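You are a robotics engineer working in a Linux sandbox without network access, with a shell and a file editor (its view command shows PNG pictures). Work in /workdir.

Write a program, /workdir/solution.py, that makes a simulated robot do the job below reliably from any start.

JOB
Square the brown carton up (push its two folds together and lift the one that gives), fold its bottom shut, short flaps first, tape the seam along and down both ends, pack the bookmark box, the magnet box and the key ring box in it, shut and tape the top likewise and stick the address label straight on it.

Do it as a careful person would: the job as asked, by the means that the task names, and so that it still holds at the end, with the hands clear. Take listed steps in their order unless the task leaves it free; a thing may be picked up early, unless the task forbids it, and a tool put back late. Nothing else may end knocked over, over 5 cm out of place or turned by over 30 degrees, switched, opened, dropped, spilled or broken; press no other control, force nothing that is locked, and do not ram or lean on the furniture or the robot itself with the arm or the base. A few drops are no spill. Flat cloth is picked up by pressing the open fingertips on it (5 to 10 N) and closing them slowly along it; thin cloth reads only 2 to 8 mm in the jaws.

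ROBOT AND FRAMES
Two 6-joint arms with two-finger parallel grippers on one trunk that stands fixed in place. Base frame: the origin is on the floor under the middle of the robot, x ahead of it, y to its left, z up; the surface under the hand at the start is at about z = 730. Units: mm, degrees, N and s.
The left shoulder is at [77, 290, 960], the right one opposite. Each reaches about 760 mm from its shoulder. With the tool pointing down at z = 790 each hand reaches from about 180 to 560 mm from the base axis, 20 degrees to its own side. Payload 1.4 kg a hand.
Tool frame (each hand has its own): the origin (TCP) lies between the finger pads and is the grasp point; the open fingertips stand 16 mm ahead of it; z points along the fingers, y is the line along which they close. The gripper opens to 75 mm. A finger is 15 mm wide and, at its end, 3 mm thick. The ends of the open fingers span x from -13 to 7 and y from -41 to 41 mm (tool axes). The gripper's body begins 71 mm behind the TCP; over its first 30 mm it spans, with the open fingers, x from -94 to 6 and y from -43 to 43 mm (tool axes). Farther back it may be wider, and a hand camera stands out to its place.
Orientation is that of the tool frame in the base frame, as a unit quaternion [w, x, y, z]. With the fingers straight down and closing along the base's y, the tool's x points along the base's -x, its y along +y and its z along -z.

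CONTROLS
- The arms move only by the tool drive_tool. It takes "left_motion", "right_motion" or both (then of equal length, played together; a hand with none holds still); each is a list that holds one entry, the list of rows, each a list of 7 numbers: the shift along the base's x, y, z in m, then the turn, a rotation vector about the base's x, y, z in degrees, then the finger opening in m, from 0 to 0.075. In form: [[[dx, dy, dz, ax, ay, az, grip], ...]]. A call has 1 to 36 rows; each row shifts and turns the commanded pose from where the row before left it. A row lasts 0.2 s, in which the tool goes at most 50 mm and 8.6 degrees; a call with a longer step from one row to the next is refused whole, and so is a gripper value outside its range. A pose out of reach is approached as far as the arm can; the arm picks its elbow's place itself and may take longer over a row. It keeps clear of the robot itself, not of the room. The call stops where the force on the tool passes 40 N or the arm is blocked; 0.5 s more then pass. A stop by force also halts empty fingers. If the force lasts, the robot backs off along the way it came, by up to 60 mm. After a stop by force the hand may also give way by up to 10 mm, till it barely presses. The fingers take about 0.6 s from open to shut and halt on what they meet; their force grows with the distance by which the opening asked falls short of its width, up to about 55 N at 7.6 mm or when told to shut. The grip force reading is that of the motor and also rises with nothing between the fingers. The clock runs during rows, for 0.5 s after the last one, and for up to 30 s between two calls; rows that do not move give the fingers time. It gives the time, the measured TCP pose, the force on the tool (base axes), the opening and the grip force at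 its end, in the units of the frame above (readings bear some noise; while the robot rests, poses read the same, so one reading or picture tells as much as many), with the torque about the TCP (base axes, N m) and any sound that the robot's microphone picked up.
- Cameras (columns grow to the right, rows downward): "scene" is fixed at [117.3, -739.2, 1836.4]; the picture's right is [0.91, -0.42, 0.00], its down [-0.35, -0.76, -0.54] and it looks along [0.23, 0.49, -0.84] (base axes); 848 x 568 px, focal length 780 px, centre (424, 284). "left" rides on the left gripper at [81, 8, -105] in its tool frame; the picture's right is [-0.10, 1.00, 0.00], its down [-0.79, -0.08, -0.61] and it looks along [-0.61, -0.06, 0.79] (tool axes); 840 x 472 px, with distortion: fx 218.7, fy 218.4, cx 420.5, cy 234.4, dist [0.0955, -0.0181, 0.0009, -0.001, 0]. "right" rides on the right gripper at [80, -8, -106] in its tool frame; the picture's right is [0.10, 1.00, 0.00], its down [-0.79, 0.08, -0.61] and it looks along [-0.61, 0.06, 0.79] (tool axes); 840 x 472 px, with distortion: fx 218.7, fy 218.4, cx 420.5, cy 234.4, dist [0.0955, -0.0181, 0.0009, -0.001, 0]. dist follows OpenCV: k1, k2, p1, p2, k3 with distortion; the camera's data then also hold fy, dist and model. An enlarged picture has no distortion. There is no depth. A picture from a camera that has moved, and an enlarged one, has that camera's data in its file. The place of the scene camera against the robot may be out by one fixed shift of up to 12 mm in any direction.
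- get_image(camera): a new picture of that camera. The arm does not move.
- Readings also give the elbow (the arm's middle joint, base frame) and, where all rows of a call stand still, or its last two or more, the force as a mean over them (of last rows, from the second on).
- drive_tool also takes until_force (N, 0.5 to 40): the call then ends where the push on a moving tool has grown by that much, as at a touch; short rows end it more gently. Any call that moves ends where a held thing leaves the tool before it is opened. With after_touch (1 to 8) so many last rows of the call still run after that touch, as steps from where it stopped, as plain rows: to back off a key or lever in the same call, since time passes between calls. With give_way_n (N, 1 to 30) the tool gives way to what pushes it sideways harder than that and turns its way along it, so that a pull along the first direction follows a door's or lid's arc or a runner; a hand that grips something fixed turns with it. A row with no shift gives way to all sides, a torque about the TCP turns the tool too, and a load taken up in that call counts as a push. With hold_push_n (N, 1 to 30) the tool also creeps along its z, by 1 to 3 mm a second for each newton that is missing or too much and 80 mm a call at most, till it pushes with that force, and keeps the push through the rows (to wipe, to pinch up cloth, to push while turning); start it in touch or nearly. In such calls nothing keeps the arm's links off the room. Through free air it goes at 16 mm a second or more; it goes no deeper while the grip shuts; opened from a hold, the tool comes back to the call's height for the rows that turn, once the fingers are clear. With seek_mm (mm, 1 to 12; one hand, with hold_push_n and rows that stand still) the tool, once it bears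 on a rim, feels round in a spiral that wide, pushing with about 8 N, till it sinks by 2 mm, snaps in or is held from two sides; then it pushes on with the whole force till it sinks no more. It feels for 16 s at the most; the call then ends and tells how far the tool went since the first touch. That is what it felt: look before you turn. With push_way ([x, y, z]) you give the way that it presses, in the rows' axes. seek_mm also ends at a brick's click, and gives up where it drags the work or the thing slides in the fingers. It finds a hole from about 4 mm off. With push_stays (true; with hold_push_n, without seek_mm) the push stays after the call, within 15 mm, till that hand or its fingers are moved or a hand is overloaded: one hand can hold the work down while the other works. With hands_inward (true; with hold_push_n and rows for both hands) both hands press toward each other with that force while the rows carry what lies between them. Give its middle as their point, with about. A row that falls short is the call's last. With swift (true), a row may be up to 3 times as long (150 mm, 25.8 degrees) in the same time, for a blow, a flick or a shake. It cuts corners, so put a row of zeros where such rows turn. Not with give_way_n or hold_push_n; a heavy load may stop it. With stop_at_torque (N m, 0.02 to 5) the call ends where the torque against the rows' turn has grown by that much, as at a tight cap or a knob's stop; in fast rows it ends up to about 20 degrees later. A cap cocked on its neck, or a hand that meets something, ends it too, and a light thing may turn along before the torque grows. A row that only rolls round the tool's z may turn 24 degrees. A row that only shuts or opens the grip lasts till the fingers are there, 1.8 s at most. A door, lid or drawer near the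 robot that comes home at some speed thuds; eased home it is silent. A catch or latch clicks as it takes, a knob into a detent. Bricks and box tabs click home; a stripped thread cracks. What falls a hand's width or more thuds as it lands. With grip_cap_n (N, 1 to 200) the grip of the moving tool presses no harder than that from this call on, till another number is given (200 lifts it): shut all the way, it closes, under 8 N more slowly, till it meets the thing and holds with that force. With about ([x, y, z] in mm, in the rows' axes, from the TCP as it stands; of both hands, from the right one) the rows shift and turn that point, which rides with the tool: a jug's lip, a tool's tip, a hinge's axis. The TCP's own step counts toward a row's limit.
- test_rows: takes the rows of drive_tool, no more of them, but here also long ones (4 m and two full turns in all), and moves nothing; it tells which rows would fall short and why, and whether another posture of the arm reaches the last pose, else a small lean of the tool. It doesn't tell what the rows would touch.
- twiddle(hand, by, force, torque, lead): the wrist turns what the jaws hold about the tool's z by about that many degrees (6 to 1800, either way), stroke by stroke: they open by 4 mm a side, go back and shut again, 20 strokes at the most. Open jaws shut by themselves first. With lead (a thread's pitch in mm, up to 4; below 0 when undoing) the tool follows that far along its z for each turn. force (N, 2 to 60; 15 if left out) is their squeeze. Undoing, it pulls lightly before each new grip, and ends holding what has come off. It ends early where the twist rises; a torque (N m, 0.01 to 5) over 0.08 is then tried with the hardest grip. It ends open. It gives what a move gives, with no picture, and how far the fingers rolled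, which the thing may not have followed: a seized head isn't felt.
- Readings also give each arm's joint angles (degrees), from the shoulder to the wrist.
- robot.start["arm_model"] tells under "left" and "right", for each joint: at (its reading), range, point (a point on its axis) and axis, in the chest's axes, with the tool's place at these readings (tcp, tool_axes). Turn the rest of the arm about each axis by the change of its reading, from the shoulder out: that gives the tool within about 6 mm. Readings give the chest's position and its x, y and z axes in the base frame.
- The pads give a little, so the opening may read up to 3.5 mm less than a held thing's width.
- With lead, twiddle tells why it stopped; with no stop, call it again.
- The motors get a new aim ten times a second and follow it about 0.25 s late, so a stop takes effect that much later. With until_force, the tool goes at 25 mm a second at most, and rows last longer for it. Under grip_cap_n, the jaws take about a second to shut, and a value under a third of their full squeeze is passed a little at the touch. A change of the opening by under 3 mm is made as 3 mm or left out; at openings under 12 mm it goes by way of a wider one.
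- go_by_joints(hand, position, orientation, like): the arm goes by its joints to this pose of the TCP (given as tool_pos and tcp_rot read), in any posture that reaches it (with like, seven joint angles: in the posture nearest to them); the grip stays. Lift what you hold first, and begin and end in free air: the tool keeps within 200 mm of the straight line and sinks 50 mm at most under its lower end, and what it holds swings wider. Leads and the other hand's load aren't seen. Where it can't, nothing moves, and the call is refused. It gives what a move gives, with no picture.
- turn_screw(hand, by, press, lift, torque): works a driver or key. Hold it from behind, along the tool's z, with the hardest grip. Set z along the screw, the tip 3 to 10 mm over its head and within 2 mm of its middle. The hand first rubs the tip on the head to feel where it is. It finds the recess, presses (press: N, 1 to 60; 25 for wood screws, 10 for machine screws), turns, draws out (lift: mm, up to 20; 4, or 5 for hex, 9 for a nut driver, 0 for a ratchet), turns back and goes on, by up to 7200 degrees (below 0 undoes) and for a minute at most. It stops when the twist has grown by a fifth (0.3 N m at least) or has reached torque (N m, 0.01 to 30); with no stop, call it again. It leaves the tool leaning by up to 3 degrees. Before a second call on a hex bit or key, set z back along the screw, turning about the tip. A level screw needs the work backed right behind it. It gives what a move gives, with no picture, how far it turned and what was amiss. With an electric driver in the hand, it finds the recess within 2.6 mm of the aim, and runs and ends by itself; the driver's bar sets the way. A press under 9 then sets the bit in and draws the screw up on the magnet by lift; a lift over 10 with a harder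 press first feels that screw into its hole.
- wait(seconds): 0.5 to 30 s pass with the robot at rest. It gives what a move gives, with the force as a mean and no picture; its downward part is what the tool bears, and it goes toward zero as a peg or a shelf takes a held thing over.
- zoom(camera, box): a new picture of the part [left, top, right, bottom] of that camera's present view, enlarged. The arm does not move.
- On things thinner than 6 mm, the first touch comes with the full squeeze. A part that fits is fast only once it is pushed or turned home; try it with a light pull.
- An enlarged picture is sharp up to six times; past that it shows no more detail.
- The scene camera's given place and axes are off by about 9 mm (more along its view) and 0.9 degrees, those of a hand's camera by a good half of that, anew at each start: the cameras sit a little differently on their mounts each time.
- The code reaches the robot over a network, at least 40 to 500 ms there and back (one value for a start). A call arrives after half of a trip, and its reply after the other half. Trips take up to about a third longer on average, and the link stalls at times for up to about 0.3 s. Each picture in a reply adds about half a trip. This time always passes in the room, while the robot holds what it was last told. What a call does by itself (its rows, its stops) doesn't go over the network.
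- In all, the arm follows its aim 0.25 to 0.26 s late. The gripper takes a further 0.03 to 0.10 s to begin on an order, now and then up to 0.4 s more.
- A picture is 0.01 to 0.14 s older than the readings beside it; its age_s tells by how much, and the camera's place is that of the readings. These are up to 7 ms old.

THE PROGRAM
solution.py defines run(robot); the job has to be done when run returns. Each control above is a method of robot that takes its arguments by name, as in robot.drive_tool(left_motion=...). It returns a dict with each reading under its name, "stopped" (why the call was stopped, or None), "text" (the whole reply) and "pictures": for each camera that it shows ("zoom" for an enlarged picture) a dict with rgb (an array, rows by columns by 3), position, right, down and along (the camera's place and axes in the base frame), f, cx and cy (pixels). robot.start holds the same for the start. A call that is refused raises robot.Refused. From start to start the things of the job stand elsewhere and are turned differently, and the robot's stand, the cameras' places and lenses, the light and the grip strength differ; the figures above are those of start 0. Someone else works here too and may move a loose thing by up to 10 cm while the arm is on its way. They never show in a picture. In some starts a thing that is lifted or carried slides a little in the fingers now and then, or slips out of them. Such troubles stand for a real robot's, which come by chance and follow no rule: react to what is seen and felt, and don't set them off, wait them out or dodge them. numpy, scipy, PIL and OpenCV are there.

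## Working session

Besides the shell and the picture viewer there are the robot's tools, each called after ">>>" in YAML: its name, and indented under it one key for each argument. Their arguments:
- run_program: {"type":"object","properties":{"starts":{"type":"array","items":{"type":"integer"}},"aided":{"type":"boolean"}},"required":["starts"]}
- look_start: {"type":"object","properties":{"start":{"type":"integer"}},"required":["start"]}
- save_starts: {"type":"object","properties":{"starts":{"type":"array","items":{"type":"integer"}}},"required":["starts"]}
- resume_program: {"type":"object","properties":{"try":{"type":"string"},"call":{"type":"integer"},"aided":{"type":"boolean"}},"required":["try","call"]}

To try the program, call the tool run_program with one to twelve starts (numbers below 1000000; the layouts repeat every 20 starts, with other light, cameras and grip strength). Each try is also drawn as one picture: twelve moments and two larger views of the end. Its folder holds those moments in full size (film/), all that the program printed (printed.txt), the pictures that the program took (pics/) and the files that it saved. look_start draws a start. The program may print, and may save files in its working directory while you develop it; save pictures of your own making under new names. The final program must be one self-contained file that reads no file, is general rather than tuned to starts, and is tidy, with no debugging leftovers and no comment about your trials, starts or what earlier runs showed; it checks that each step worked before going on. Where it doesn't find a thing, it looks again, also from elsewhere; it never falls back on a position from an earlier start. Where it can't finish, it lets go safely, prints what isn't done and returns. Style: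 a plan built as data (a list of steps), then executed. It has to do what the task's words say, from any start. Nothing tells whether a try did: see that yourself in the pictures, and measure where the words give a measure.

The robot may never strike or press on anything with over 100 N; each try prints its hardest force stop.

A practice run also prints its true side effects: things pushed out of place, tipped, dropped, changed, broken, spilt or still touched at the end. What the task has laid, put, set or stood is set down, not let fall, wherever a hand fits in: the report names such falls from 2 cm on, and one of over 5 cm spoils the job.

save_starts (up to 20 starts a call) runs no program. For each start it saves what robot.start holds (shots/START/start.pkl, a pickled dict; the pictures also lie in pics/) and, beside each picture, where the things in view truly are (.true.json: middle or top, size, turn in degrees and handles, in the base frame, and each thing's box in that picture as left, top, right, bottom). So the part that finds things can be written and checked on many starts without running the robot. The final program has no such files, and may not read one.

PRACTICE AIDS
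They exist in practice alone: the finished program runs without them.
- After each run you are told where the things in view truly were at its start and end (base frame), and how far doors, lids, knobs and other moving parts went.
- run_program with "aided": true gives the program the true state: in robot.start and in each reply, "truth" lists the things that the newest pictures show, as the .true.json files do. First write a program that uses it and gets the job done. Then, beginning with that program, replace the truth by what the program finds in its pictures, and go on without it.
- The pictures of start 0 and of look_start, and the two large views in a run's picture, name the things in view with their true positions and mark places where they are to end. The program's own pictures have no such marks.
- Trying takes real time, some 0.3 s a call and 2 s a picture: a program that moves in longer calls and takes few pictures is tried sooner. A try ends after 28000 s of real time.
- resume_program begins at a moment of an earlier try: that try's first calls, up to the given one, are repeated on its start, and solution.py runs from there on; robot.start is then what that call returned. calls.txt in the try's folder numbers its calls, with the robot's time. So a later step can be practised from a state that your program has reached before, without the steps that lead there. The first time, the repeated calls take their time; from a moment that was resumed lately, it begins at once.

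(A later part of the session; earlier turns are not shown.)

```bash
cd /workdir/dev; sed -i 's/if m<best\[0\]: break/if m<max(best[0],-15): m=-99; break/' g9.py; python3 g9.py
```

```text
914 -40 0 (-99,)
914 -40 25 (-99,)
914 -40 45 (-99,)
914 -20 0 (-99,)
914 -20 25 (-99,)
914 -20 45 (-99,)
914 0 0 (-99,)
914 0 25 (-99,)
914 0 45 (-99,)
836 -40 0 (-6, -90, 30, 90)
836 -40 25 (-11, -90, 30, 90)
836 -40 45 (-14, -60, 30, 120)
836 -20 0 (-2, -90, 30, 60)
836 -20 25 (-8, -90, 30, 60)
836 -20 45 (-10, -60, 30, 90)
836 0 0 (0, -30, 30, -30)
836 0 25 (-5, -60, 20, 120)
836 0 45 (-4, -90, 30, -120)
```

```bash
cd /workdir/dev; cat > g9.py <<'EOF'
from hdr import *
exec(open('c8.py').read())
def ball_gap(A,B): return (np.linalg.norm(A[:,None,:3]-B[None,:,:3],axis=2)-A[:,None,3]-B[None,:,3]).min()
def anchor(c0,yaw,top):
    Q=Rz(yaw); c=V(*c0,top); obs=[];RH=[]; mr=99
    for u,dz,psi in((105,11,48),(125,-45,50)):
        R=Q@Rz(-90)@N0@Rz(psi); o=c+Q@[0,u,dz]; p=o+R@(GP-ROLLER); obs+=gun_boxes(o,R); mr=min(mr,slack('right',p,R@GR,20,()))
        if mr<-5: return (round(mr),)
        RH.append(hull('right',p,R@GR,20,ik('right',p,R@GR)[0]))
    RH=np.vstack(RH); best=(-30,)
    for u,w in((-60,10),(-60,45),(-30,10),(-30,45),(0,45),(0,65)):
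        for az in range(-135,-29,15):
          for tilt in(20,30,40,50):
            for roll in range(-90,91,45):
                R=Q@tool(az,tilt,roll); p=c+Q@[w,u,0]-R@TIP; q,m=ik('left',p,R)
                if m<max(best[0],3): continue
                P=hull('left',p,R,0,q)
                for B in obs:
                    m=min(m,gap_to(P,B))
                    if m<best[0]: break
                else: m=min(m,ball_gap(P,RH))
                if m>best[0]: best=(round(m),u,w,az,tilt,roll)
    return (round(mr),)+best
for c0 in((380,-140),(380,-80),(420,-80),(380,-20),(420,-20),(420,40)):
    for yaw in(20,30,45,60):
        print(c0,yaw,anchor(c0,yaw,914),anchor(c0,yaw,836))
EOF
time python3 g9.py
```

```text
(380, -140) 20 (18, -23, 0, 45, -120, 50, 45) (18, 4, 0, 65, -105, 50, 0)
(380, -140) 30 (23, 9, 0, 65, -135, 50, -90) (15, 13, 0, 65, -135, 50, 0)
(380, -140) 45 (30, 49, 0, 65, -135, 50, -45) (-1, 54, 0, 65, -135, 40, -45)
(380, -140) 60 (19, 60, -60, 45, -135, 50, 0) (-3, 63, -60, 45, -135, 50, 0)
(380, -80) 20 (17, -19, 0, 45, -90, 20, 90) (17, 20, 0, 45, -90, 20, 45)
(380, -80) 30 (22, -8, 0, 65, -135, 50, -90) (15, 31, 0, 65, -120, 40, 0)
(380, -80) 45 (30, 43, 0, 65, -135, 50, -45) (-1, 55, 0, 65, -135, 40, -45)
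(380, -80) 60 (29, 59, -60, 45, -135, 50, 0) (-3, 65, -60, 45, -135, 40, 0)
(420, -80) 20 (21, -23, -30, 10, -45, 20, 90) (21, 11, -30, 10, -60, 30, -45)
(420, -80) 30 (27, -16, 0, 45, -105, 50, 0) (27, 15, 0, 65, -120, 40, 0)
(420, -80) 45 (37, 30, 0, 65, -135, 50, -90) (30, 45, 0, 45, -135, 50, -45)
(420, -80) 60 (28, 57, -60, 45, -135, 50, 0) (19, 58, 0, 65, -135, 40, -45)
(380, -20) 20 (16, 1, -60, 45, -30, 20, 90) (16, 29, -30, 45, -75, 20, -90)
(380, -20) 30 (21, -3, 0, 65, -105, 40, -45) (15, 40, -60, 10, -90, 30, 45)
(380, -20) 45 (30, 23, 0, 65, -135, 50, -90) (-1, 54, -60, 45, -120, 40, 0)
(380, -20) 60 (41, 55, -60, 45, -135, 50, 0) (-3, 62, -60, 45, -135, 40, 0)
(420, -20) 20 (20, -9, -60, 10, -60, 20, 45) (20, 17, 0, 65, -90, 30, 0)
(420, -20) 30 (26, -13, -30, 10, -90, 30, 45) (26, 31, -30, 10, -45, 30, 0)
(420, -20) 45 (36, 10, 0, 65, -135, 50, -90) (30, 42, 0, 45, -135, 50, -45)
(420, -20) 60 (41, 53, -60, 45, -135, 50, 0) (25, 61, -60, 45, -135, 40, 0)
(420, 40) 20 (-36,) (-31,)
(420, 40) 30 (25, 0, -60, 10, -30, 20, 45) (25, 42, -60, 45, -60, 30, -45)
(420, 40) 45 (35, 6, 0, 65, -75, 20, -90) (30, 48, -30, 45, -135, 40, 0)
(420, 40) 60 (48, 45, 0, 65, -135, 50, -45) (25, 57, -60, 45, -135, 40, 0)
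real	0m19.978s
user	0m16.828s
sys	0m3.278s
```

View /workdir/w/lay.png

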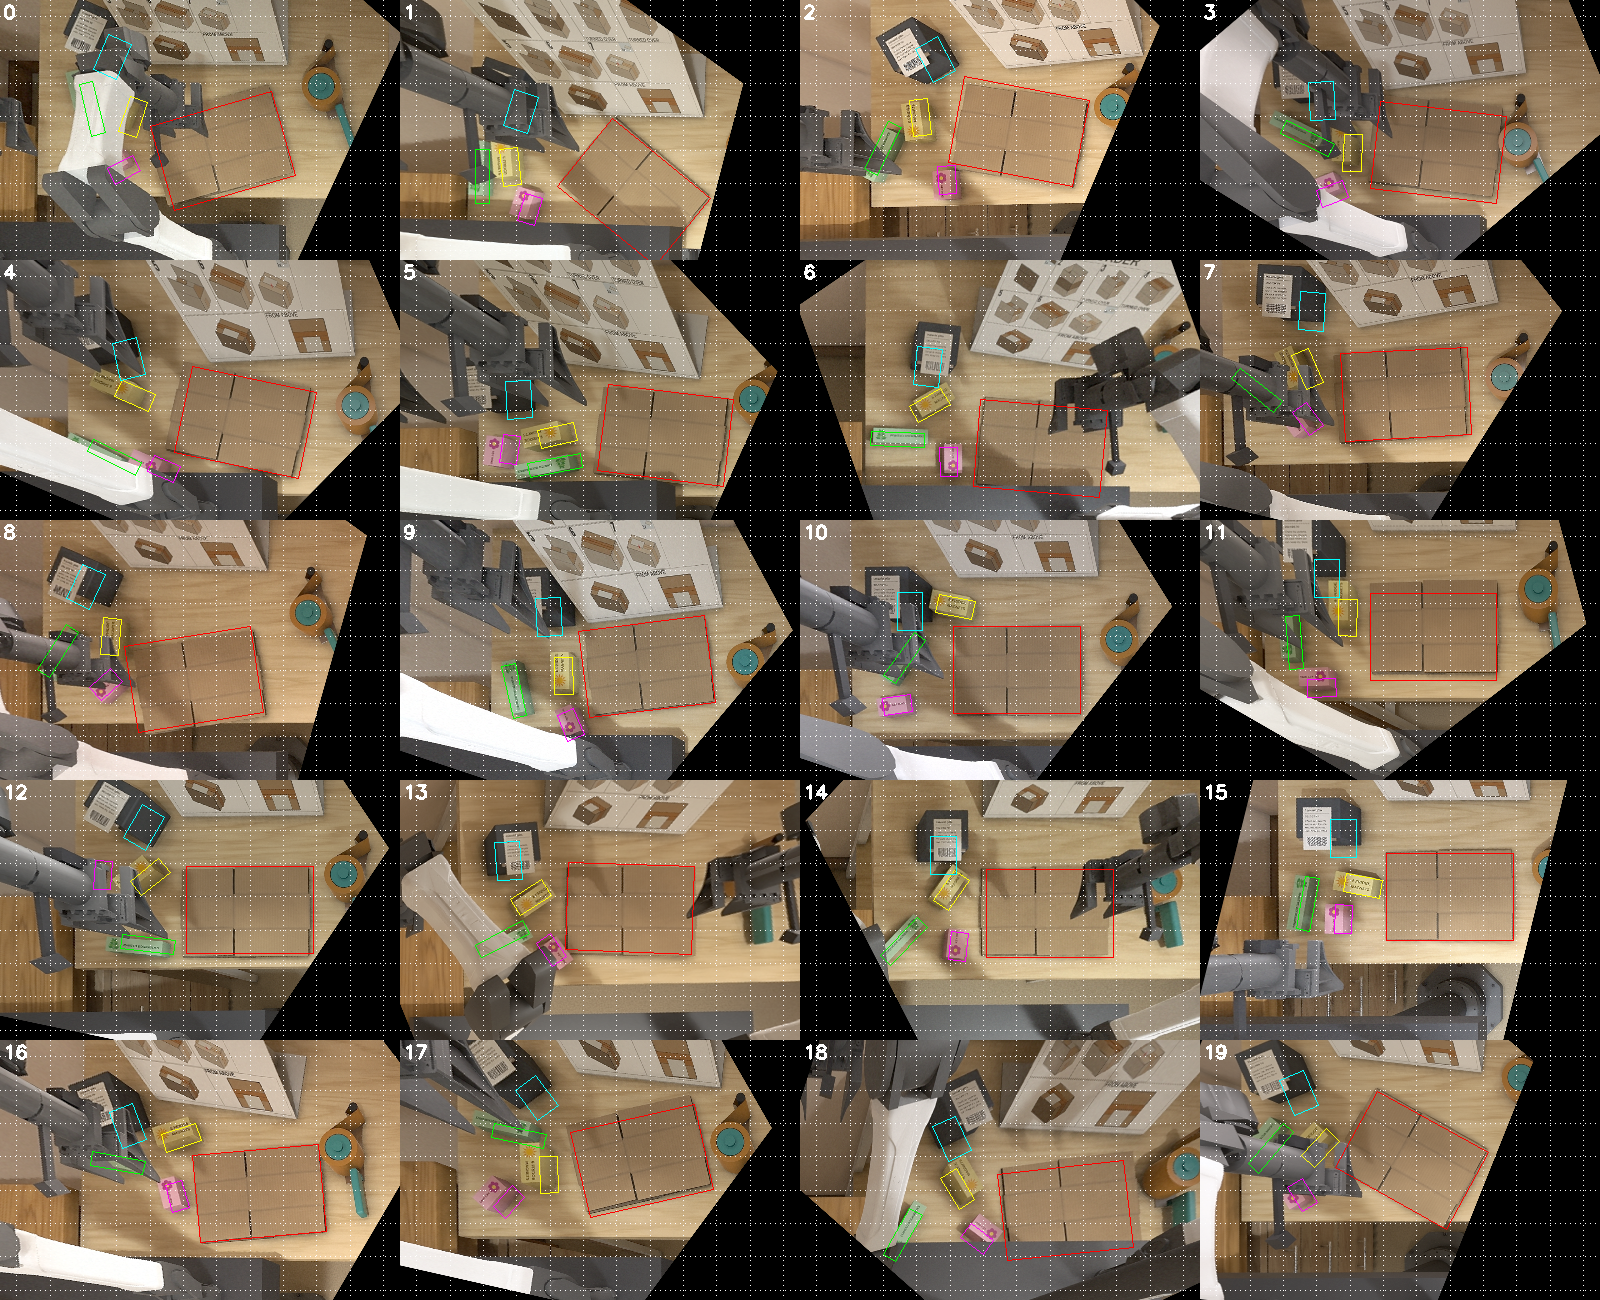

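```bash
cd /workdir/dev; python3 - <<'EOF'
s=open('c7.py').read()
s=s.replace("def longs(b,ga=78):\n    c,Q=upright(b); RA=Q@tool(0,15); pa=c+Q@[-35,0,47]-RA@TIP\n","def longs(b,spot,yaw,ga=76):\n    c,Q=upright(b)\n")
s=s.replace("tool(-90,ga if k>0 else 82)","tool(-90,ga)")
s=s.replace("""    travel(b,right=(pa+[0,0,115],RA,75),left=B(1,0,70,50)); b.go(dict(right=(pa+[0,0,35],),left=B(1,0,0,50)),dict(right=(pa+[0,0,-5],),v=10),tag='hold')
    b.go(dict(left=B(1,0)),tag='pinch')
""","""    travel(b,right=PARK['right'],left=B(1,0,70,50)); b.go(dict(left=B(1,0,0,50))); b.go(dict(left=B(1,0)),tag='pinch')
    c0=c; y0=np.degrees(np.arctan2(Q[1,0],Q[0,0])); st=[]
    for t in np.linspace(0,1,6)[1:]: c=c0+(V(*spot,c0[2])-c0)*t; Q=Rz(y0+(yaw-y0)*t); st.append(dict(left=B(1,0)))
    b.go(*st,v=12,w=4); b.look(); b.show('moved')
    if not DRY: c2,Q2=upright(b); print(c2-c,rotvec(Q2@Q.T))
    else: b.truth['left wall']['centre']=c+Q@[0,111,0]; b.truth['right wall']['centre']=c-Q@[0,111,0]; b.note=lambda r:0; c2,Q2=c,Q
    RA=Q2@tool(0,15); pa=c2+Q2@[-35,0,47]-RA@TIP
    travel(b,right=(pa+Q@[-20,0,125],Q@tool(0,25),75)); b.go(dict(right=(pa+[0,0,35],RA)),dict(right=(pa+[0,0,-5],),v=10),tag='hold')
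""")
s=s.replace("RP=Q@Ry(-10)@tool(90,20)","RP=Q@Ry(-18)@tool(-90,0)")
s=s.replace("b.go(dict(right=(pa+Q@[-10,0,110],)),","b.go(dict(right=(pa+Q@[-10,0,110],Q@tool(0,22))),")
s=s.replace("N(90,2,0,13)","N(90,5,0,12)")
open('c7.py','w').write(s)
EOF
cat > t23.py <<'EOF'
def run(robot):
    b=Bot(robot); b.look(); b.show('start')
    longs(b,(410,-100),46); travel(b,right=PARK['right']); b.look(); b.show('x'); c,Q=upright(b)
    take_gun(b); travel(b,right=gunpose(c,Q,-200,30,5),tag='up'); b.go(dict(right=gunpose(c,Q,-165,-30,5)),tag='beside'); b.look()
EOF
./mk c1.py c3.py c4.py c5.py c6.py c7.py c8.py t23.py; ./dry 046_start7 15; grep -v '>>' /tmp/dry/log.txt | tail -2 | cut -c1-100; sed -n 84,88p ../runs/046_start7/calls.txt
```

```text
dry ok
#49 up t=146 R[ 566.9 -251.6 1126. ] F[ 0.3  0.7 -0.5] g0 in[392.0, -141.0, 906.0] y-70 w88 b:72,72,
#50 beside t=146 R[ 541.8 -227.2 1066. ] F[ 0.3  0.7 -0.5] g0 in[392.0, -141.0, 906.0] y-70 w88 b:72
84 138.0 s drive_tool
85 141.7 s wait
86 142.9 s drive_tool
87 143.1 s get_image
88 146.2 s drive_tool
```

>>> resume_program:
  try: "046_start7"
  call: 87
  aided: true

```text
start 7: the program ran to its end; ended at 231 s after 51 calls; force stops 0; side effects: order carton back bottom is still touched; order carton front bottom is still touched; order gun is still touched; picture: runs/047_start7/film.png
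truly, at the start (base frame, mm): brown carton middle [443.0, -89.0, 732.0], turned -87.0 degrees; bookmark box middle [459.0, 279.0, 742.0], turned 51.0 degrees; brown carton inside top [399.0, -92.0, 813.0], turned -87.0 degrees; magnet box middle [523.0, 127.0, 746.0], turned 24.0 degrees; key ring box middle [373.0, 126.0, 744.0], turned -145.0 degrees; address label middle [695.0, 114.0, 805.0], turned -94.0 degrees; brown carton left bottom flap middle [354.0, -64.0, 738.0], turned to 0.0 degrees (shut 90.0, open 0.0); brown carton front bottom flap middle [352.0, -94.0, 732.0], turned to 0.0 degrees (shut 90.0, open 0.0); brown carton left wall middle [441.0, -59.0, 738.0], turned to 2.0 degrees (shut 90.0, open 0.0); brown carton back bottom flap middle [361.0, -254.0, 741.0], turned to 0.0 degrees (shut 90.0, open 0.0); brown carton right bottom flap middle [367.0, -284.0, 735.0], turned to -0.0 degrees (shut 90.0, open 0.0); brown carton back wall middle [452.0, -249.0, 741.0], turned to 178.0 degrees (shut 90.0, open 0.0); brown carton left top flap middle [529.0, -54.0, 738.0], turned to 0.0 degrees (shut 90.0, open 0.0); brown carton front top flap middle [534.0, -84.0, 732.0], turned to 0.0 degrees (shut 90.0, open 0.0); brown carton right wall middle [454.0, -279.0, 735.0], turned to 2.0 degrees (shut 90.0, open 0.0); chipboard gift tag middle [170.0, 690.0, 761.0], turned 6.0 degrees
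truly, at the end (base frame, mm): brown carton middle [352.0, -151.0, 861.0], turned -47.0 degrees; bookmark box middle [459.0, 279.0, 742.0], turned 51.0 degrees; brown carton inside top [412.0, -95.0, 906.0], turned -47.0 degrees; magnet box middle [523.0, 127.0, 746.0], turned 24.0 degrees; key ring box middle [373.0, 126.0, 744.0], turned -145.0 degrees; address label middle [695.0, 114.0, 805.0], turned -94.0 degrees; brown carton left bottom flap middle [364.0, -44.0, 908.0], turned to 90.1 degrees (shut 90.0, open 0.0); teal tape gun middle [539.0, -245.0, 1011.0], turned -126.0 degrees; brown carton left wall middle [337.0, -14.0, 861.0], turned to 89.1 degrees (shut 90.0, open 0.0); brown carton front bottom flap middle [382.0, -123.0, 912.0], turned to 89.4 degrees (shut 90.0, open 0.0); brown carton back bottom flap middle [444.0, -69.0, 912.0], turned to 90.3 degrees (shut 90.0, open 0.0); brown carton back wall middle [473.0, -41.0, 861.0], turned to 90.9 degrees (shut 90.0, open 0.0); brown carton left top flap middle [337.0, -14.0, 774.0], turned to -0.0 degrees (shut 90.0, open 0.0); brown carton right bottom flap middle [462.0, -147.0, 908.0], turned to 90.0 degrees (shut 90.0, open 0.0); brown carton right wall middle [490.0, -177.0, 861.0], turned to 89.1 degrees (shut 90.0, open 0.0); brown carton front top flap middle [351.0, -152.0, 770.0], turned to -2.6 degrees (shut 90.0, open 0.0)
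truly, parts that move: brown carton left bottom flap turns from 90 (shut) to 0 (open) degrees: 0 at the start, -0.4 to 136.9 on the way, 90.1 at the end; brown carton front bottom flap turns from 90 (shut) to 0 (open) degrees: 0 at the start, -3.2 to 89.4 on the way, 89.4 at the end; brown carton left wall turns from 90 (shut) to 0 (open) degrees: 2 at the start, 2 to 89.3 on the way, 89.1 at the end; brown carton back bottom flap turns from 90 (shut) to 0 (open) degrees: 0 at the start, -3.2 to 90.3 on the way, 90.3 at the end; brown carton right bottom flap turns from 90 (shut) to 0 (open) degrees: -0 at the start, -0 to 136.5 on the way, 90 at the end; brown carton back wall turns from 90 (shut) to 0 (open) degrees: 178 at the start, 90.7 to 178 on the way, 90.9 at the end; brown carton left top flap turns from 90 (shut) to 0 (open) degrees: 0 at the start, 0 to 0 on the way, -0 at the end; brown carton front top flap turns from 90 (shut) to 0 (open) degrees: 0 at the start, -2.6 to 1.9 on the way, -2.6 at the end
```

```bash
cd /workdir; dev/L 170; tail -1 $(ls -td runs/* | head -1)/calls.txt
```

```text
#1 start t=143 L[ 370.8  -85.7 1083. ] F[-2.   2.1 -2.1] g36 R[ 417.5 -201.4 1085.5] F[-1.2 -0.4 -1.2] g36 in[392, -141, 906] y-70 w88 b:72,72,-2,-2 t:-0,0,?,2
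#4 pinch t=151 L[432.7 -27.4 962.3] F[-1.6  1.2  0.7] g2 in[385, -141, 906] y-71 w88 b:72,72,-1,0 t:-0,0,1,1
#6 moved t=154 L[397.4  27.1 962.6] F[ 0.3 -1.   0.4] g2 R[ 170.4 -539.2 1020.1] F[ 0.1 -0.5  2.1] g36 in[404, -95, 907] y-46 w88 b:72,72,-1,0 t:-0,0,1,1
[-3.   3.   1.5] [ 0.   0.  -1.7]
#8 hold t=160 R[ 382.1 -123.9  922.5] F[ 1.1 -1.6  2.4] g75 in[404, -94, 907] y-46 w88 b:92,96,-1,0 t:-0,0,1,1
#9 42 t=162 L[371.1   0.6 950.3] F[-1.2  2.2  2.7] g2 in[403, -97, 906] y-44 w88 b:92,95,-1,41 t:-0,0,1,1
#10 A on t=168 L[361.7 -11.1 931.9] F[1.3 0.4 0.3] g2 R[ 460.8 -114.1  955.5] F[ 1.5 -0.7  7.4] g0 in[403, -97, 906] y-44 w88 b:87,89,-1,66 t:-0,0,2,1
#11 open t=169 L[361.3 -10.5 930.3] F[-0.4  0.7  0.9] g26 in[403, -97, 906] y-44 w88 b:88,89,-1,66 t:-0,0,2,1
#12 B off t=170 L[300.5  24.8 932.1] F[ 1.1 -0.3 -0.8] g26 in[403, -97, 906] y-44 w88 b:87,89,-1,66 t:-0,0,2,1
#13 far90 t=172 R[ 456.7 -118.7  931.5] F[-0.9 -0.8 12. ] g0 in[403, -97, 906] y-44 w88 b:90,90,-1,90 t:-0,0,2,1
#16 pinch t=177 L[278.7 -90.9 960.1] F[-2.7  2.2  0.3] g2 in[403, -97, 906] y-44 w88 b:90,90,-1,90 t:-0,0,2,1
#17 42 t=179 L[303.3 -65.9 948.1] F[-1.5 -1.2  2.1] g3 in[407, -98, 906] y-46 w89 b:90,90,41,90 t:-0,0,1,1
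#18 68 t=181 L[312.9 -56.4 930.2] F[-2.1 -2.3  2.7] g3 in[407, -98, 906] y-47 w89 b:90,90,68,90 t:-0,0,1,1
#20 38 t=184 L[301.8 -67.7 950. ] F[-0.6  0.5  1.7] g2 in[408, -99, 906] y-47 w89 b:90,90,38,90 t:-0,0,1,1
#21 open t=185 L[302.3 -67.4 949.9] F[-0.2  0.6 -0.5] g34 in[408, -99, 906] y-47 w89 b:90,90,33,90 t:-0,0,1,1
#22 B off t=186 L[264.  -11.8 963.6] F[ 0.3 -0.9 -0.3] g34 in[408, -99, 906] y-47 w89 b:90,90,33,90 t:-0,0,1,1
#25 near60 t=191 L[333.5 -43.4 953.1] F[-2.3 -0.8  4.8] g34 in[408, -98, 906] y-47 w89 b:90,90,64,90 t:-0,0,1,1
#26 near90 t=193 L[337.7 -38.5 926.9] F[-8.2  5.  23.1] g34 in[409, -98, 906] y-47 w89 b:90,90,89,90 t:-0,0,0,1
#28 held t=196 L[338.4 -36.6 924. ] F[-7.3  5.2 23.8] g34 R[ 447.3 -129.9  998.1] F[-2.3 -0.7 -0.7] g0 in[410, -96, 906] y-47 w89 b:90,90,89,90 t:-0,0,-1,1
#30 x t=199 L[339.  -36.4 923.9] F[-6.6  4.8 25.4] g34 R[ 171.5 -541.2 1018.5] F[0.  0.3 0.2] g0 in[411, -96, 906] y-47 w89 b:90,90,89,90 t:-0,0,-2,1
{'centre': [439, -498, 759], 'yaw': 3, 'tilt': 0, 'handles': [[346, -520, 759]]}
#34 at handle t=205 R[ 379.1 -518.6  759.3] F[0.2 0.  0.4] g60 in[411, -95, 906] y-47 w89 b:90,90,89,90 t:-0,0,-2,1
#35 grip t=206 R[ 379.9 -519.   758.8] F[-2.8  0.4  1.7] g22 in[411, -95, 906] y-47 w89 b:90,90,89,90 t:-0,0,-2,1
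#36 lift t=207 R[ 377.5 -517.   769.4] F[ 1.2 -1.  -5.3] g22 in[412, -95, 906] y-47 w89 b:90,90,89,90 t:-0,0,-2,1
{'centre': [437, -487, 767], 'yaw': 4, 'tilt': 1, 'handles': [[345, -510, 769]]}
#38 turned t=210 R[ 406.8 -553.1  760.1] F[-0.7  0.7  1.2] g22 in[412, -95, 906] y-47 w89 b:90,90,89,90 t:-0,0,-2,5
{'centre': [438, -488, 759], 'yaw': 45, 'tilt': 0, 'handles': [[385, -566, 759]]}
#43 at handle t=220 R[ 423.  -525.9  760.8] F[-0.2  0.1  0.9] g60 in[412, -95, 906] y-47 w89 b:90,90,89,90 t:-0,0,-2,5
#44 grip t=221 R[ 424.6 -528.   760.2] F[-1.2  1.2  0.3] g22 in[412, -95, 906] y-47 w89 b:90,90,89,90 t:-0,0,-2,5
{'centre': [434, -483, 760], 'yaw': 46, 'tilt': 1, 'handles': [[382, -563, 759]]}
#46 lift t=224 R[ 420.3 -529.3  871.4] F[ 0.2 -0.2 -5.1] g22 in[412, -95, 906] y-47 w89 b:90,90,89,90 t:-0,0,-2,5
{'centre': [429, -485, 869], 'yaw': 47, 'tilt': 3, 'handles': [[377, -565, 870]]}
#49 up t=229 R[ 554.6 -256.8 1107.7] F[-0.2  0.6 -5.3] g22 in[412, -95, 906] y-47 w89 b:90,90,89,90 t:-0,0,-3,5
#50 beside t=231 R[ 527.8 -229.2 1049.4] F[ 2.4 -0.1 -3. ] g22 in[412, -95, 906] y-47 w89 b:90,90,89,90 t:-0,0,-3,5
138 231.0 s get_image
```

```bash
cd /workdir/dev; cat > t24.py <<'EOF'
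def run(robot):
    b=Bot(robot); b.g['left']=34; b.look(); b.show('start'); c,Q=upright(b)
    shift(b,'left',Q@[0,6,9],v=4,tag='less'); c,Q=upright(b); G=Gun(b,c,Q)
    G.calib(); G.go(-150,-42,2); G.go(-135,-42,2); G.calib(); G.go(-128,-42,2)
    for dz in(-42,-24,-6): G.go(-125,dz,2,pu=4.5,free=(1,0,1))
    G.go(-124,7,2,pu=1,free=(1,0,1)); G.go(-120,16,4,free=(1,0,1));  G.go(-108,15,8,free=(1,0,1))
    for u in(-104,-80,-55,-30,-5,15): G.go(u,11.5,10,pz=7,free=(1,1,0))
    where(b,'top')
    RN=b.pose('left')[1]; b.go(dict(left=(b.pose('left')[0]+[0,0,3],RN)),v=4,tag='L easy'); shift(b,'left',[0,0,30],tag='L up')
    RA=Q@tool(-135,48,-30); A=lambda u,w,up,F=0:(*loaded('left',c+Q@[w,u,52.7+up]-RA@TIP,RA,[0,0,-F]),0)
    b.go(dict(left=(b.cmd['left'][0]+Q@[70,20,15],)),dict(left=A(30,110,40)),tag='L aside')
    for u,ps in((40,20),(62,30),(84,40),(104,48)): G.go(u,11.5,ps,pz=7,free=(1,1,0))
    where(b,'edge')
    b.go(dict(left=A(-15,50,30)),dict(left=A(-15,50,6))); b.go(dict(left=A(-15,50,3,13)),v=5,tag='anchor'); b.look()
EOF
./mk c1.py c3.py c4.py c5.py c6.py c7.py c8.py t24.py; ./dry 047_start7 -1
```

```text
dry ok
```

>>> resume_program:
  try: "047_start7"
  call: 138
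  aided: true

```text
start 7: the program ran to its end; ended at 273 s after 35 calls; force stops 0; side effects: order carton back bottom is still touched; order gun is still touched; picture: runs/048_start7/film.png
truly, at the start (base frame, mm): brown carton middle [443.0, -89.0, 732.0], turned -87.0 degrees; bookmark box middle [459.0, 279.0, 742.0], turned 51.0 degrees; brown carton inside top [399.0, -92.0, 813.0], turned -87.0 degrees; magnet box middle [523.0, 127.0, 746.0], turned 24.0 degrees; key ring box middle [373.0, 126.0, 744.0], turned -145.0 degrees; address label middle [695.0, 114.0, 805.0], turned -94.0 degrees; brown carton left bottom flap middle [354.0, -64.0, 738.0], turned to 0.0 degrees (shut 90.0, open 0.0); brown carton front bottom flap middle [352.0, -94.0, 732.0], turned to 0.0 degrees (shut 90.0, open 0.0); brown carton left wall middle [441.0, -59.0, 738.0], turned to 2.0 degrees (shut 90.0, open 0.0); brown carton back bottom flap middle [361.0, -254.0, 741.0], turned to 0.0 degrees (shut 90.0, open 0.0); brown carton right bottom flap middle [367.0, -284.0, 735.0], turned to -0.0 degrees (shut 90.0, open 0.0); brown carton back wall middle [452.0, -249.0, 741.0], turned to 178.0 degrees (shut 90.0, open 0.0); brown carton left top flap middle [529.0, -54.0, 738.0], turned to 0.0 degrees (shut 90.0, open 0.0); brown carton front top flap middle [534.0, -84.0, 732.0], turned to 0.0 degrees (shut 90.0, open 0.0); brown carton right wall middle [454.0, -279.0, 735.0], turned to 2.0 degrees (shut 90.0, open 0.0); chipboard gift tag middle [170.0, 690.0, 761.0], turned 6.0 degrees
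truly, at the end (base frame, mm): brown carton middle [349.0, -154.0, 861.0], turned -47.0 degrees; bookmark box middle [459.0, 279.0, 742.0], turned 51.0 degrees; brown carton inside top [409.0, -98.0, 906.0], turned -47.0 degrees; magnet box middle [523.0, 127.0, 746.0], turned 24.0 degrees; key ring box middle [373.0, 126.0, 744.0], turned -145.0 degrees; address label middle [695.0, 114.0, 805.0], turned -94.0 degrees; brown carton back bottom flap middle [441.0, -71.0, 912.0], turned to 90.3 degrees (shut 90.0, open 0.0); teal tape gun middle [292.0, 34.0, 1050.0], turned -46.0 degrees; brown carton back wall middle [470.0, -44.0, 861.0], turned to 90.9 degrees (shut 90.0, open 0.0); brown carton right bottom flap middle [459.0, -150.0, 908.0], turned to 90.0 degrees (shut 90.0, open 0.0); brown carton left bottom flap middle [361.0, -47.0, 908.0], turned to 90.0 degrees (shut 90.0, open 0.0); brown carton front bottom flap middle [379.0, -126.0, 912.0], turned to 90.2 degrees (shut 90.0, open 0.0); brown carton right wall middle [486.0, -180.0, 861.0], turned to 89.1 degrees (shut 90.0, open 0.0); brown carton left wall middle [334.0, -17.0, 861.0], turned to 89.1 degrees (shut 90.0, open 0.0); brown carton back top flap middle [469.0, -45.0, 770.0], turned to 2.2 degrees (shut 90.0, open 0.0); brown carton right top flap middle [486.0, -180.0, 774.0], turned to 0.4 degrees (shut 90.0, open 0.0)
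truly, parts that move: brown carton left bottom flap turns from 90 (shut) to 0 (open) degrees: 0 at the start, 0 to 92.3 on the way, 90 at the end; brown carton front bottom flap turns from 90 (shut) to 0 (open) degrees: 0 at the start, -1.5 to 90.2 on the way, 90.2 at the end; brown carton left wall turns from 90 (shut) to 0 (open) degrees: 2 at the start, 2 to 89.3 on the way, 89.1 at the end; brown carton back bottom flap turns from 90 (shut) to 0 (open) degrees: 0 at the start, -1.5 to 90.3 on the way, 90.3 at the end; brown carton right bottom flap turns from 90 (shut) to 0 (open) degrees: -0 at the start, -0 to 95.8 on the way, 90 at the end; brown carton back wall turns from 90 (shut) to 0 (open) degrees: 178 at the start, 90.7 to 178 on the way, 90.9 at the end; brown carton left top flap turns from 90 (shut) to 0 (open) degrees: 0 at the start, 0 to 0 on the way, -0 at the end; brown carton front top flap turns from 90 (shut) to 0 (open) degrees: 0 at the start, -3 to 1.9 on the way, 0.2 at the end
```

```bash
cd /workdir; dev/L 150; tail -1 $(ls -td runs/* | head -1)/calls.txt;  dev/Z zoom,scene 3 .55 -6:
```

```text
#1 start t=231 L[340.  -35.7 923.8] F[-7.2  4.1 23.1] g33 R[ 527.2 -229.  1049.7] F[ 1.8 -0.9 -3.8] g22 in[412, -95, 906] y-47 w89 b:90,90,89,90 t:-0,
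#2 less t=233 L[339.5 -34.8 929.5] F[-0.2 -1.5 12.4] g34 in[412, -95, 906] y-47 w89 b:90,90,89,90 t:-0,?,-3,?
off [-8.7 -1.5 -0.5] [-2.3  2.5 -0.7]
#4  (-150, -42, 2) at [  -5.2 -162.1  -37.8] e [ 1.4 -2.8  1.7] dp [ 3.7  8.5 -2.9] F [ 0.4 -0.3 -3.5] L [-2.7 -0.1 12.3]
#5  (-135, -42, 2) at [  -1.3 -138.7  -44.3] e [ 0.6 -1.5  1.1] dp [ 4.6 11.1 -1.4] F [ 0.8 -2.  -3. ] L [-2.  -0.3 12.6]
off [-9.3 -1.2 -2.8] [-2.1  2.7 -0.8]
#7  (-128, -42, 2) at [  -0.5 -131.1  -45.4] e [ 0.1 -0.7  1. ] dp [ 5.  13.3  1. ] F [ 1.9 -1.5 -4.2] L [-1.9 -1.1 12. ]
  >> None 8 heard: rip
#8  (-125, -42, 2) at [  -1.6 -120.4  -41.4] e [-0.  -0.4  0.4] dp [ 6.1 13.3  0.6] F [ 1.7 -5.7 -3.7] L [-2.8  0.5 13.6]
#9  (-125, -24, 2) at [  -0.7 -120.4  -26.7] e [-0.  -0.6  0.3] dp [ 6.6 13.3  2.4] F [ 0.3 -4.  -5.5] L [-1.3 -0.  12.9]
#10  (-125, -6, 2) at [  -0.2 -120.2   -6.2] e [-0.  -0.1  0.2] dp [ 6.8 13.3  2.6] F [ 0.1 -1.8 -5.3] L [-2.3  0.6 13.8]
#11  (-124, 7, 2) at [   1.7 -116.8   10. ] e [-0.   0.3 -0.1] dp [ 5.6 13.3  0.5] F [ 0.1 -1.5 -4. ] L [-2.4 -1.6 10.8]
#12  (-120, 16, 4) at [   2.8 -120.8   19. ] e [-0.   0.7 -0.1] dp [ 3.6 13.3 -1.6] F [ 0.3 -1.4 -3. ] L [-2.8 -1.9 10.1]
#13  (-108, 15, 8) at [  -0.4 -107.    14.3] e [-0.  -0.1 -0.3] dp [ 3.9 13.3 -1.1] F [ 0.9 -1.4 -3.8] L [-2.  -1.5 10. ]
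  >> None 14 heard: rip
#14  (-104, 11.5, 10) at [  -0.1 -106.6    9.4] e [ 0.   0.3 -0.1] dp [ 3.9 15.1 -1.1] F [ 0.2 -0.6  3.5] L [-1.2 -1.5 10.7]
  >> None 15 heard: rip
#15  (-80, 11.5, 10) at [  0.8 -85.4  10. ] e [0.  0.  0.1] dp [ 3.4 18.9 -1.1] F [ 0.3 -1.   3.4] L [-2.1 -1.8 10.1]
  >> None 16 heard: rip
#16  (-55, 11.5, 10) at [  0.8 -57.5  10.6] e [0.  0.  0.1] dp [ 2.8 20.6 -1.1] F [-0.4 -1.5  4.2] L [-2.  -0.6  9.4]
  >> None 17 heard: rip
#17  (-30, 11.5, 10) at [ -0.8 -29.8  11.1] e [ 0.  -0.1  0.1] dp [ 3.4 20.4 -1.1] F [-0.  -0.8  2.4] L [-2.7 -1.3 11.3]
  >> None 18 heard: rip
#18  (-5, 11.5, 10) at [-0.2 -4.8 11.2] e [0.  0.1 0.2] dp [ 3.5 20.3 -1.1] F [0.6 0.3 3.1] L [-2.3 -1.6 10.6]
  >> None 19 heard: rip
#19  (15, 11.5, 10) at [ 1.5 13.  11.3] e [ 0.   0.3 -0.1] dp [ 2.5 21.7 -1.1] F [ 1.3 -0.5  3.1] L [-1.6 -0.8 11.7]
    top roller w,u,dz [ 0.1  6.6 11.3] rot [-13.5  -0.1  -0.6] c [413.5 -95.5 861. ]
#23 L easy t=256 L[337.6 -32.7 933.4] F[ 0.2 -1.9  0. ] g34 in[412, -95, 906] y-47 w89 b:90,90,90,90 t:-0,0,-2,5
#24 L up t=257 L[336.2 -31.4 961.6] F[-0.9  0.5  0.1] g34 in[411, -96, 906] y-47 w89 b:90,90,90,90 t:-0,0,-2,4
#25 L aside t=260 L[471.2  15.1 967.1] F[-2.2  0.6 -0.6] g0 in[411, -96, 906] y-47 w89 b:90,90,90,90 t:-0,0,-2,4
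  >> None 26 heard: rip
#26  (40, 11.5, 20) at [-2.  42.9 10.7] e [ 0.  -0.  -0.4] dp [ 3.9 19.7 -1.1] F [ 0.1 -0.1  3.8] L [-1.   1.5 -0.3]
  >> None 27 heard: rip
#27  (62, 11.5, 30) at [-6.7 63.9  8.4] e [ 0.  -0.9 -0.3] dp [ 8.6 18.3 -1.1] F [-0.8 -0.2  1.4] L [-1.   1.2 -0.9]
  >> None 28 heard: rip, rip
#28  (84, 11.5, 40) at [-1.5 87.5  5.9] e [ 0.  -0.6 -0.7] dp [ 9.6 15.9 -1.1] F [-0.6 -0.9 -1.1] L [-1.   1.2 -0.2]
#29  (104, 11.5, 48) at [  1.  107.7   4.6] e [-0.  -0.2 -0.8] dp [ 8.9 13.3 -1.1] F [-1.2 -1.6 -0.7] L [-0.7  1.9  0. ]
    edge roller w,u,dz [ 8.1 96.6 11.8] rot [-53.4  -1.3  -1.5] c [410.  -98.5 861. ]
  >> None 33 the left forearm leant on something, up to 6 N | heard: rip
  >> anchor 34 the left forearm leant on something, up to 5 N | heard: rip
#34 anchor t=272 L[459.5 -58.  927. ] F[-1.5  1.2 13. ] g0 in[409, -98, 906] y-47 w89 b:90,90,90,90 t:-0,0,0,2
173 272.7 s get_image
/workdir/runs/048_start7 6 (1398, 624)
```

View /workdir/w/a.png

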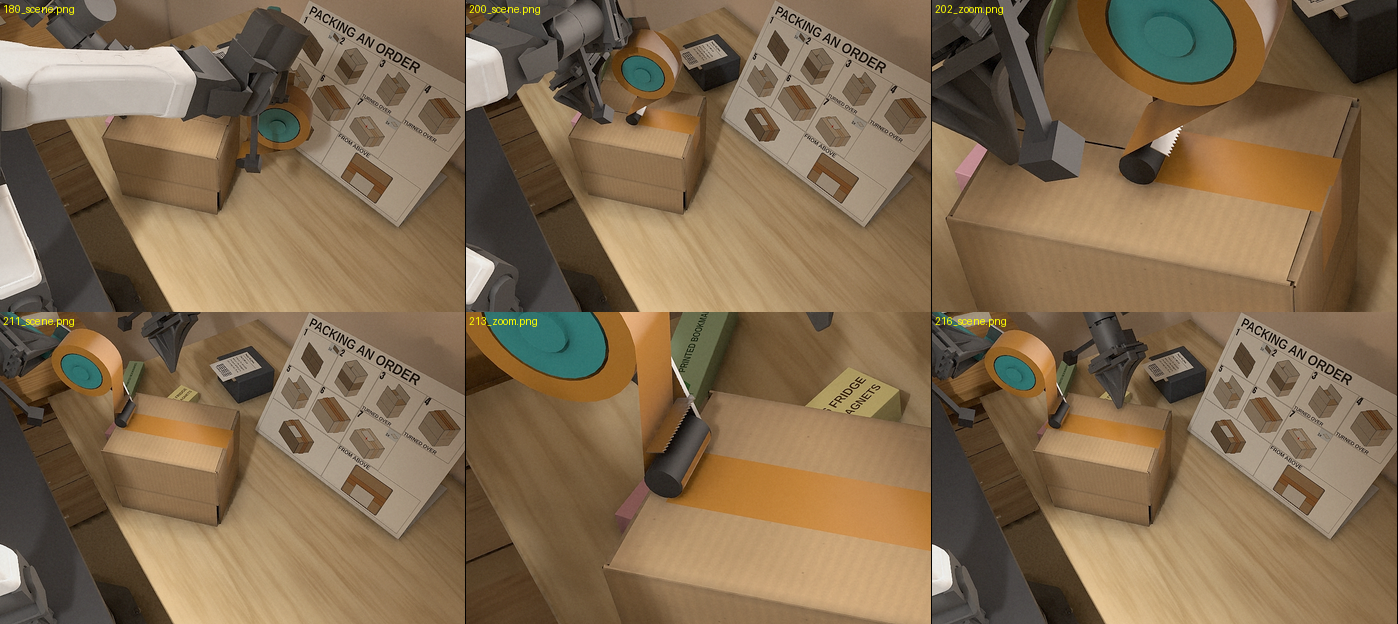

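```bash
cd /workdir/dev; cat > t25.py <<'EOF'
def run(robot):
    b=Bot(robot); b.look(); b.show('start'); c,Q=upright(b); G=Gun(b,c,Q)
    G.calib(); G.go(135,14,50,free=(1,0,0)); G.go(140,-20,50); G.go(132,-22,50); where(b,'beside',False)
    for dz in(-22,-8,-25,-42): G.go(125,dz,50,pu=-4.5,free=(1,0,1))
    where(b,'wall',False); G.go(140,-42,50,free=(1,0,1))
    for u,dz,ps in((150,-42,35),(165,-42,20),(185,-30,20),(205,-10,20),(230,20,20),(230,60,20)): G.go(u,dz,ps)
    b.look()
    b.go(dict(right=(b.cmd['right'][0]+[0,0,40],)),dict(left=(b.cmd['left'][0]+[0,0,80],)))
    travel(b,left=(V(330,330,1050),tool(0,25)))
    travel(b,right=gunpose(c,Q,-200,60,5))
    p=c+Q@[0,210,20]; travel(b,left=(p,Q@tool(-90,55),75)); b.look('left'); b.look('left',[210,40,630,280]); b.look()
EOF
./mk c1.py c3.py c4.py c5.py c6.py c7.py c8.py t25.py; ./dry 048_start7 -1
```

```text
dry ok
```

```bash
cd /workdir/dev; sed -i 's/travel(b,left=(V(330,330,1050),tool(0,25)))/travel(b,left=(c+Q@[170,150,150],Q@tool(-110,40)))/' t25.py; ./mk c1.py c3.py c4.py c5.py c6.py c7.py c8.py t25.py; ./dry 048_start7 -1
```

```text
dry ok
```

>>> resume_program:
  try: "048_start7"
  call: 173
  aided: true

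```text
start 7: the program crashed; ended at 293 s after 20 calls; force stops 1, the hardest at 40 N; side effects: order carton back bottom is still touched; order gun is still touched; picture: runs/049_start7/film.png
truly, at the start (base frame, mm): brown carton middle [443.0, -89.0, 732.0], turned -87.0 degrees; bookmark box middle [459.0, 279.0, 742.0], turned 51.0 degrees; brown carton inside top [399.0, -92.0, 813.0], turned -87.0 degrees; magnet box middle [523.0, 127.0, 746.0], turned 24.0 degrees; key ring box middle [373.0, 126.0, 744.0], turned -145.0 degrees; address label middle [695.0, 114.0, 805.0], turned -94.0 degrees; brown carton left bottom flap middle [354.0, -64.0, 738.0], turned to 0.0 degrees (shut 90.0, open 0.0); brown carton front bottom flap middle [352.0, -94.0, 732.0], turned to 0.0 degrees (shut 90.0, open 0.0); brown carton left wall middle [441.0, -59.0, 738.0], turned to 2.0 degrees (shut 90.0, open 0.0); brown carton back bottom flap middle [361.0, -254.0, 741.0], turned to 0.0 degrees (shut 90.0, open 0.0); brown carton right bottom flap middle [367.0, -284.0, 735.0], turned to -0.0 degrees (shut 90.0, open 0.0); brown carton back wall middle [452.0, -249.0, 741.0], turned to 178.0 degrees (shut 90.0, open 0.0); brown carton left top flap middle [529.0, -54.0, 738.0], turned to 0.0 degrees (shut 90.0, open 0.0); brown carton front top flap middle [534.0, -84.0, 732.0], turned to 0.0 degrees (shut 90.0, open 0.0); brown carton right wall middle [454.0, -279.0, 735.0], turned to 2.0 degrees (shut 90.0, open 0.0); chipboard gift tag middle [170.0, 690.0, 761.0], turned 6.0 degrees
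truly, at the end (base frame, mm): brown carton middle [349.0, -154.0, 861.0], turned -47.0 degrees; bookmark box middle [459.0, 279.0, 742.0], turned 51.0 degrees; brown carton inside top [409.0, -98.0, 906.0], turned -47.0 degrees; magnet box middle [523.0, 127.0, 746.0], turned 24.0 degrees; key ring box middle [373.0, 126.0, 744.0], turned -145.0 degrees; address label middle [695.0, 114.0, 805.0], turned -94.0 degrees; brown carton back bottom flap middle [440.0, -72.0, 912.0], turned to 90.3 degrees (shut 90.0, open 0.0); teal tape gun middle [274.0, 17.0, 1024.0], turned -60.0 degrees; brown carton back wall middle [470.0, -44.0, 861.0], turned to 90.9 degrees (shut 90.0, open 0.0); brown carton right bottom flap middle [459.0, -151.0, 908.0], turned to 90.0 degrees (shut 90.0, open 0.0); brown carton left bottom flap middle [360.0, -48.0, 908.0], turned to 90.0 degrees (shut 90.0, open 0.0); brown carton front bottom flap middle [379.0, -126.0, 912.0], turned to 90.2 degrees (shut 90.0, open 0.0); brown carton right wall middle [486.0, -181.0, 861.0], turned to 89.1 degrees (shut 90.0, open 0.0); brown carton left wall middle [333.0, -17.0, 861.0], turned to 89.1 degrees (shut 90.0, open 0.0); brown carton back top flap middle [469.0, -45.0, 770.0], turned to 1.7 degrees (shut 90.0, open 0.0); brown carton right top flap middle [486.0, -181.0, 774.0], turned to 0.4 degrees (shut 90.0, open 0.0)
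truly, parts that move: brown carton left bottom flap turns from 90 (shut) to 0 (open) degrees: 0 at the start, 0 to 90.1 on the way, 90 at the end; brown carton front bottom flap turns from 90 (shut) to 0 (open) degrees: 0 at the start, 0 to 90.2 on the way, 90.2 at the end; brown carton left wall turns from 90 (shut) to 0 (open) degrees: 2 at the start, 2 to 89.1 on the way, 89.1 at the end; brown carton back bottom flap turns from 90 (shut) to 0 (open) degrees: 0 at the start, 0 to 90.3 on the way, 90.3 at the end; brown carton right bottom flap turns from 90 (shut) to 0 (open) degrees: -0 at the start, -0 to 90 on the way, 90 at the end; brown carton back wall turns from 90 (shut) to 0 (open) degrees: 178 at the start, 90.9 to 178 on the way, 90.9 at the end; brown carton left top flap turns from 90 (shut) to 0 (open) degrees: 0 at the start, 0 to 0 on the way, -0 at the end; brown carton front top flap turns from 90 (shut) to 0 (open) degrees: 0 at the start, -3 to 0 on the way, -2 at the end
Traceback (most recent call last):
  File "solution.py", line 439, in run
    for u,dz,ps in((150,-42,35),(165,-42,20),(185,-30,20),(205,-10,20),(230,20,20),(230,60,20)): G.go(u,dz,ps)
                                                                                                 ~~~~^^^^^^^^^
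  File "solution.py", line 428, in go
    s.b.go(s.at(u,dz,psi,pu,pz),v=v,w=4); x,R=s.read(); s.dp=s.dp+.7*V(*free)*(V(0,u,dz)-x)
    ~~~~~~^^^^^^^^^^^^^^^^^^^^^^^^^^^^^^
  File "solution.py", line 105, in go
    if s.r['stopped'] and 'until_force' not in kw and not lax: s.show('STOP '+s.r['stopped']); s.look(); raise RuntimeError(s.r['stopped'])
                                                                                                         ^^^^^^^^^^^^^^^^^^^^^^^^^^^^^^^^^^
RuntimeError: stopped in row 5 (right hand): the force on the tool passed its limit at 40 N (the readings are from after the stop); the commanded pose is now the measured one
```

```bash
cd /workdir; dev/L 150; tail -1 $(ls -td runs/* | head -1)/calls.txt;  dev/Z zoom,scene,left 3 .55 -6:
```

```text
#1 start t=273 L[459.5 -57.8 926.8] F[-2.4  1.3 11.8] g0 R[ 263.1   61.3 1064.4] F[-1.8 -5.4 -2.1] g22 in[409, -98, 906] y-47 w89 b:90,90,90,90 t:?,0,
off [ -1.2 -11.8   5. ] [-4.2 -3.3 -1.1]
  >> None 3 the left forearm leant on something, up to 7 N
#3  (135, 14, 50) at [  0.6 123.8  19.4] e [0.  0.1 1.2] dp [-0.4  0.   0. ] F [-2.  -2.1 -5.3] L [ 0.2  1.6 13.4]
#4  (140, -20, 50) at [ -1.3 129.  -14.2] e [ 5.1 -0.2  0.8] dp [ 0.5  7.7 -4.1] F [ 0.1  0.2 -4. ] L [-0.4  3.  13. ]
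#5  (132, -22, 50) at [ -1.5 126.1 -20.6] e [ 3.1 -0.1  0.5] dp [ 1.5 11.9 -5.1] F [ 1.6  1.5 -4.2] L [-0.3  3.2 13.1]
    beside roller w,u,dz [  7.8 126.5 -23.1] rot [-52.8  -2.2   1.3] c [409.5 -98.5 861. ]
  >> None 8 heard: rip
#8  (125, -22, 50) at [  0.3 122.8 -21.1] e [0.  0.1 1.1] dp [ 1.3 11.9 -5.7] F [-0.4  5.3 -4.2] L [-0.7  2.6 13.4]
  >> None 9 heard: rip
#9  (125, -8, 50) at [ -0.3 122.7  -9.8] e [ 0.  -0.2  0.1] dp [ 1.5 11.9 -4.4] F [ 0.   4.  -5.9] L [-0.8  1.5 12.9]
#10  (125, -25, 50) at [ -0.5 122.9 -21.6] e [0.  0.1 0. ] dp [ 1.9 11.9 -6.8] F [-1.   4.2 -2.7] L [-0.5  1.7 12.7]
  >> None 11 heard: rip
#11  (125, -42, 50) at [ -0.2 123.7 -42.1] e [0.  0.1 0.1] dp [ 2.  11.9 -6.7] F [-0.5  3.2 -3.2] L [ 0.4  1.3 13.6]
    wall roller w,u,dz [ 10.6 126.9 -44.1] rot [-49.9  -2.9   1.8] c [409.5 -98.5 861. ]
#14  (140, -42, 50) at [  2.  140.5 -44. ] e [ 0.  -0.2 -0.7] dp [ 0.6 11.9 -5.3] F [-0.3 -0.3 -4.3] L [ 0.3  0.6 13.1]
#15  (150, -42, 35) at [  1.8 150.9 -41.1] e [ 1.   0.1 -0. ] dp [-0.6 11.2 -5.9] F [ 1.4 -0.1 -5.3] L [ 0.3  2.9 12.6]
#16  (165, -42, 20) at [ -0.  164.7 -41.2] e [ 0.7 -0.1  0.1] dp [-0.6 11.5 -6.5] F [-0.1  0.5 -5.1] L [-0.2  2.3 13.4]
#17  (185, -30, 20) at [ -0.7 184.8 -30.6] e [ 0.1 -0.1 -0.3] dp [-0.1 11.6 -6.1] F [-0.6 -0.1 -4.9] L [ 0.2  1.7 14.1]
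  >> None 18 the left forearm leant on something, up to 10 N
#18  (205, -10, 20) at [-22.4 181.3 -26. ] e [ 1.9 -3.3  4.7] dp [15.5 28.2  5.1] F [ -5.7 -10.  -11. ] L [-0.5  1.3 11.6]
  >> None 19 the left forearm leant on something, up to 17 N | stopped in row 5 (right hand): the force on the tool passed its limit at 40 N (the read
#19 STOP stopped in row 5 (right hand): the force on the tool passed its limit at 40 N (the readings are from after the stop); the commanded pose is n
193 292.4 s get_image
/workdir/runs/049_start7 5 (1398, 624)
```

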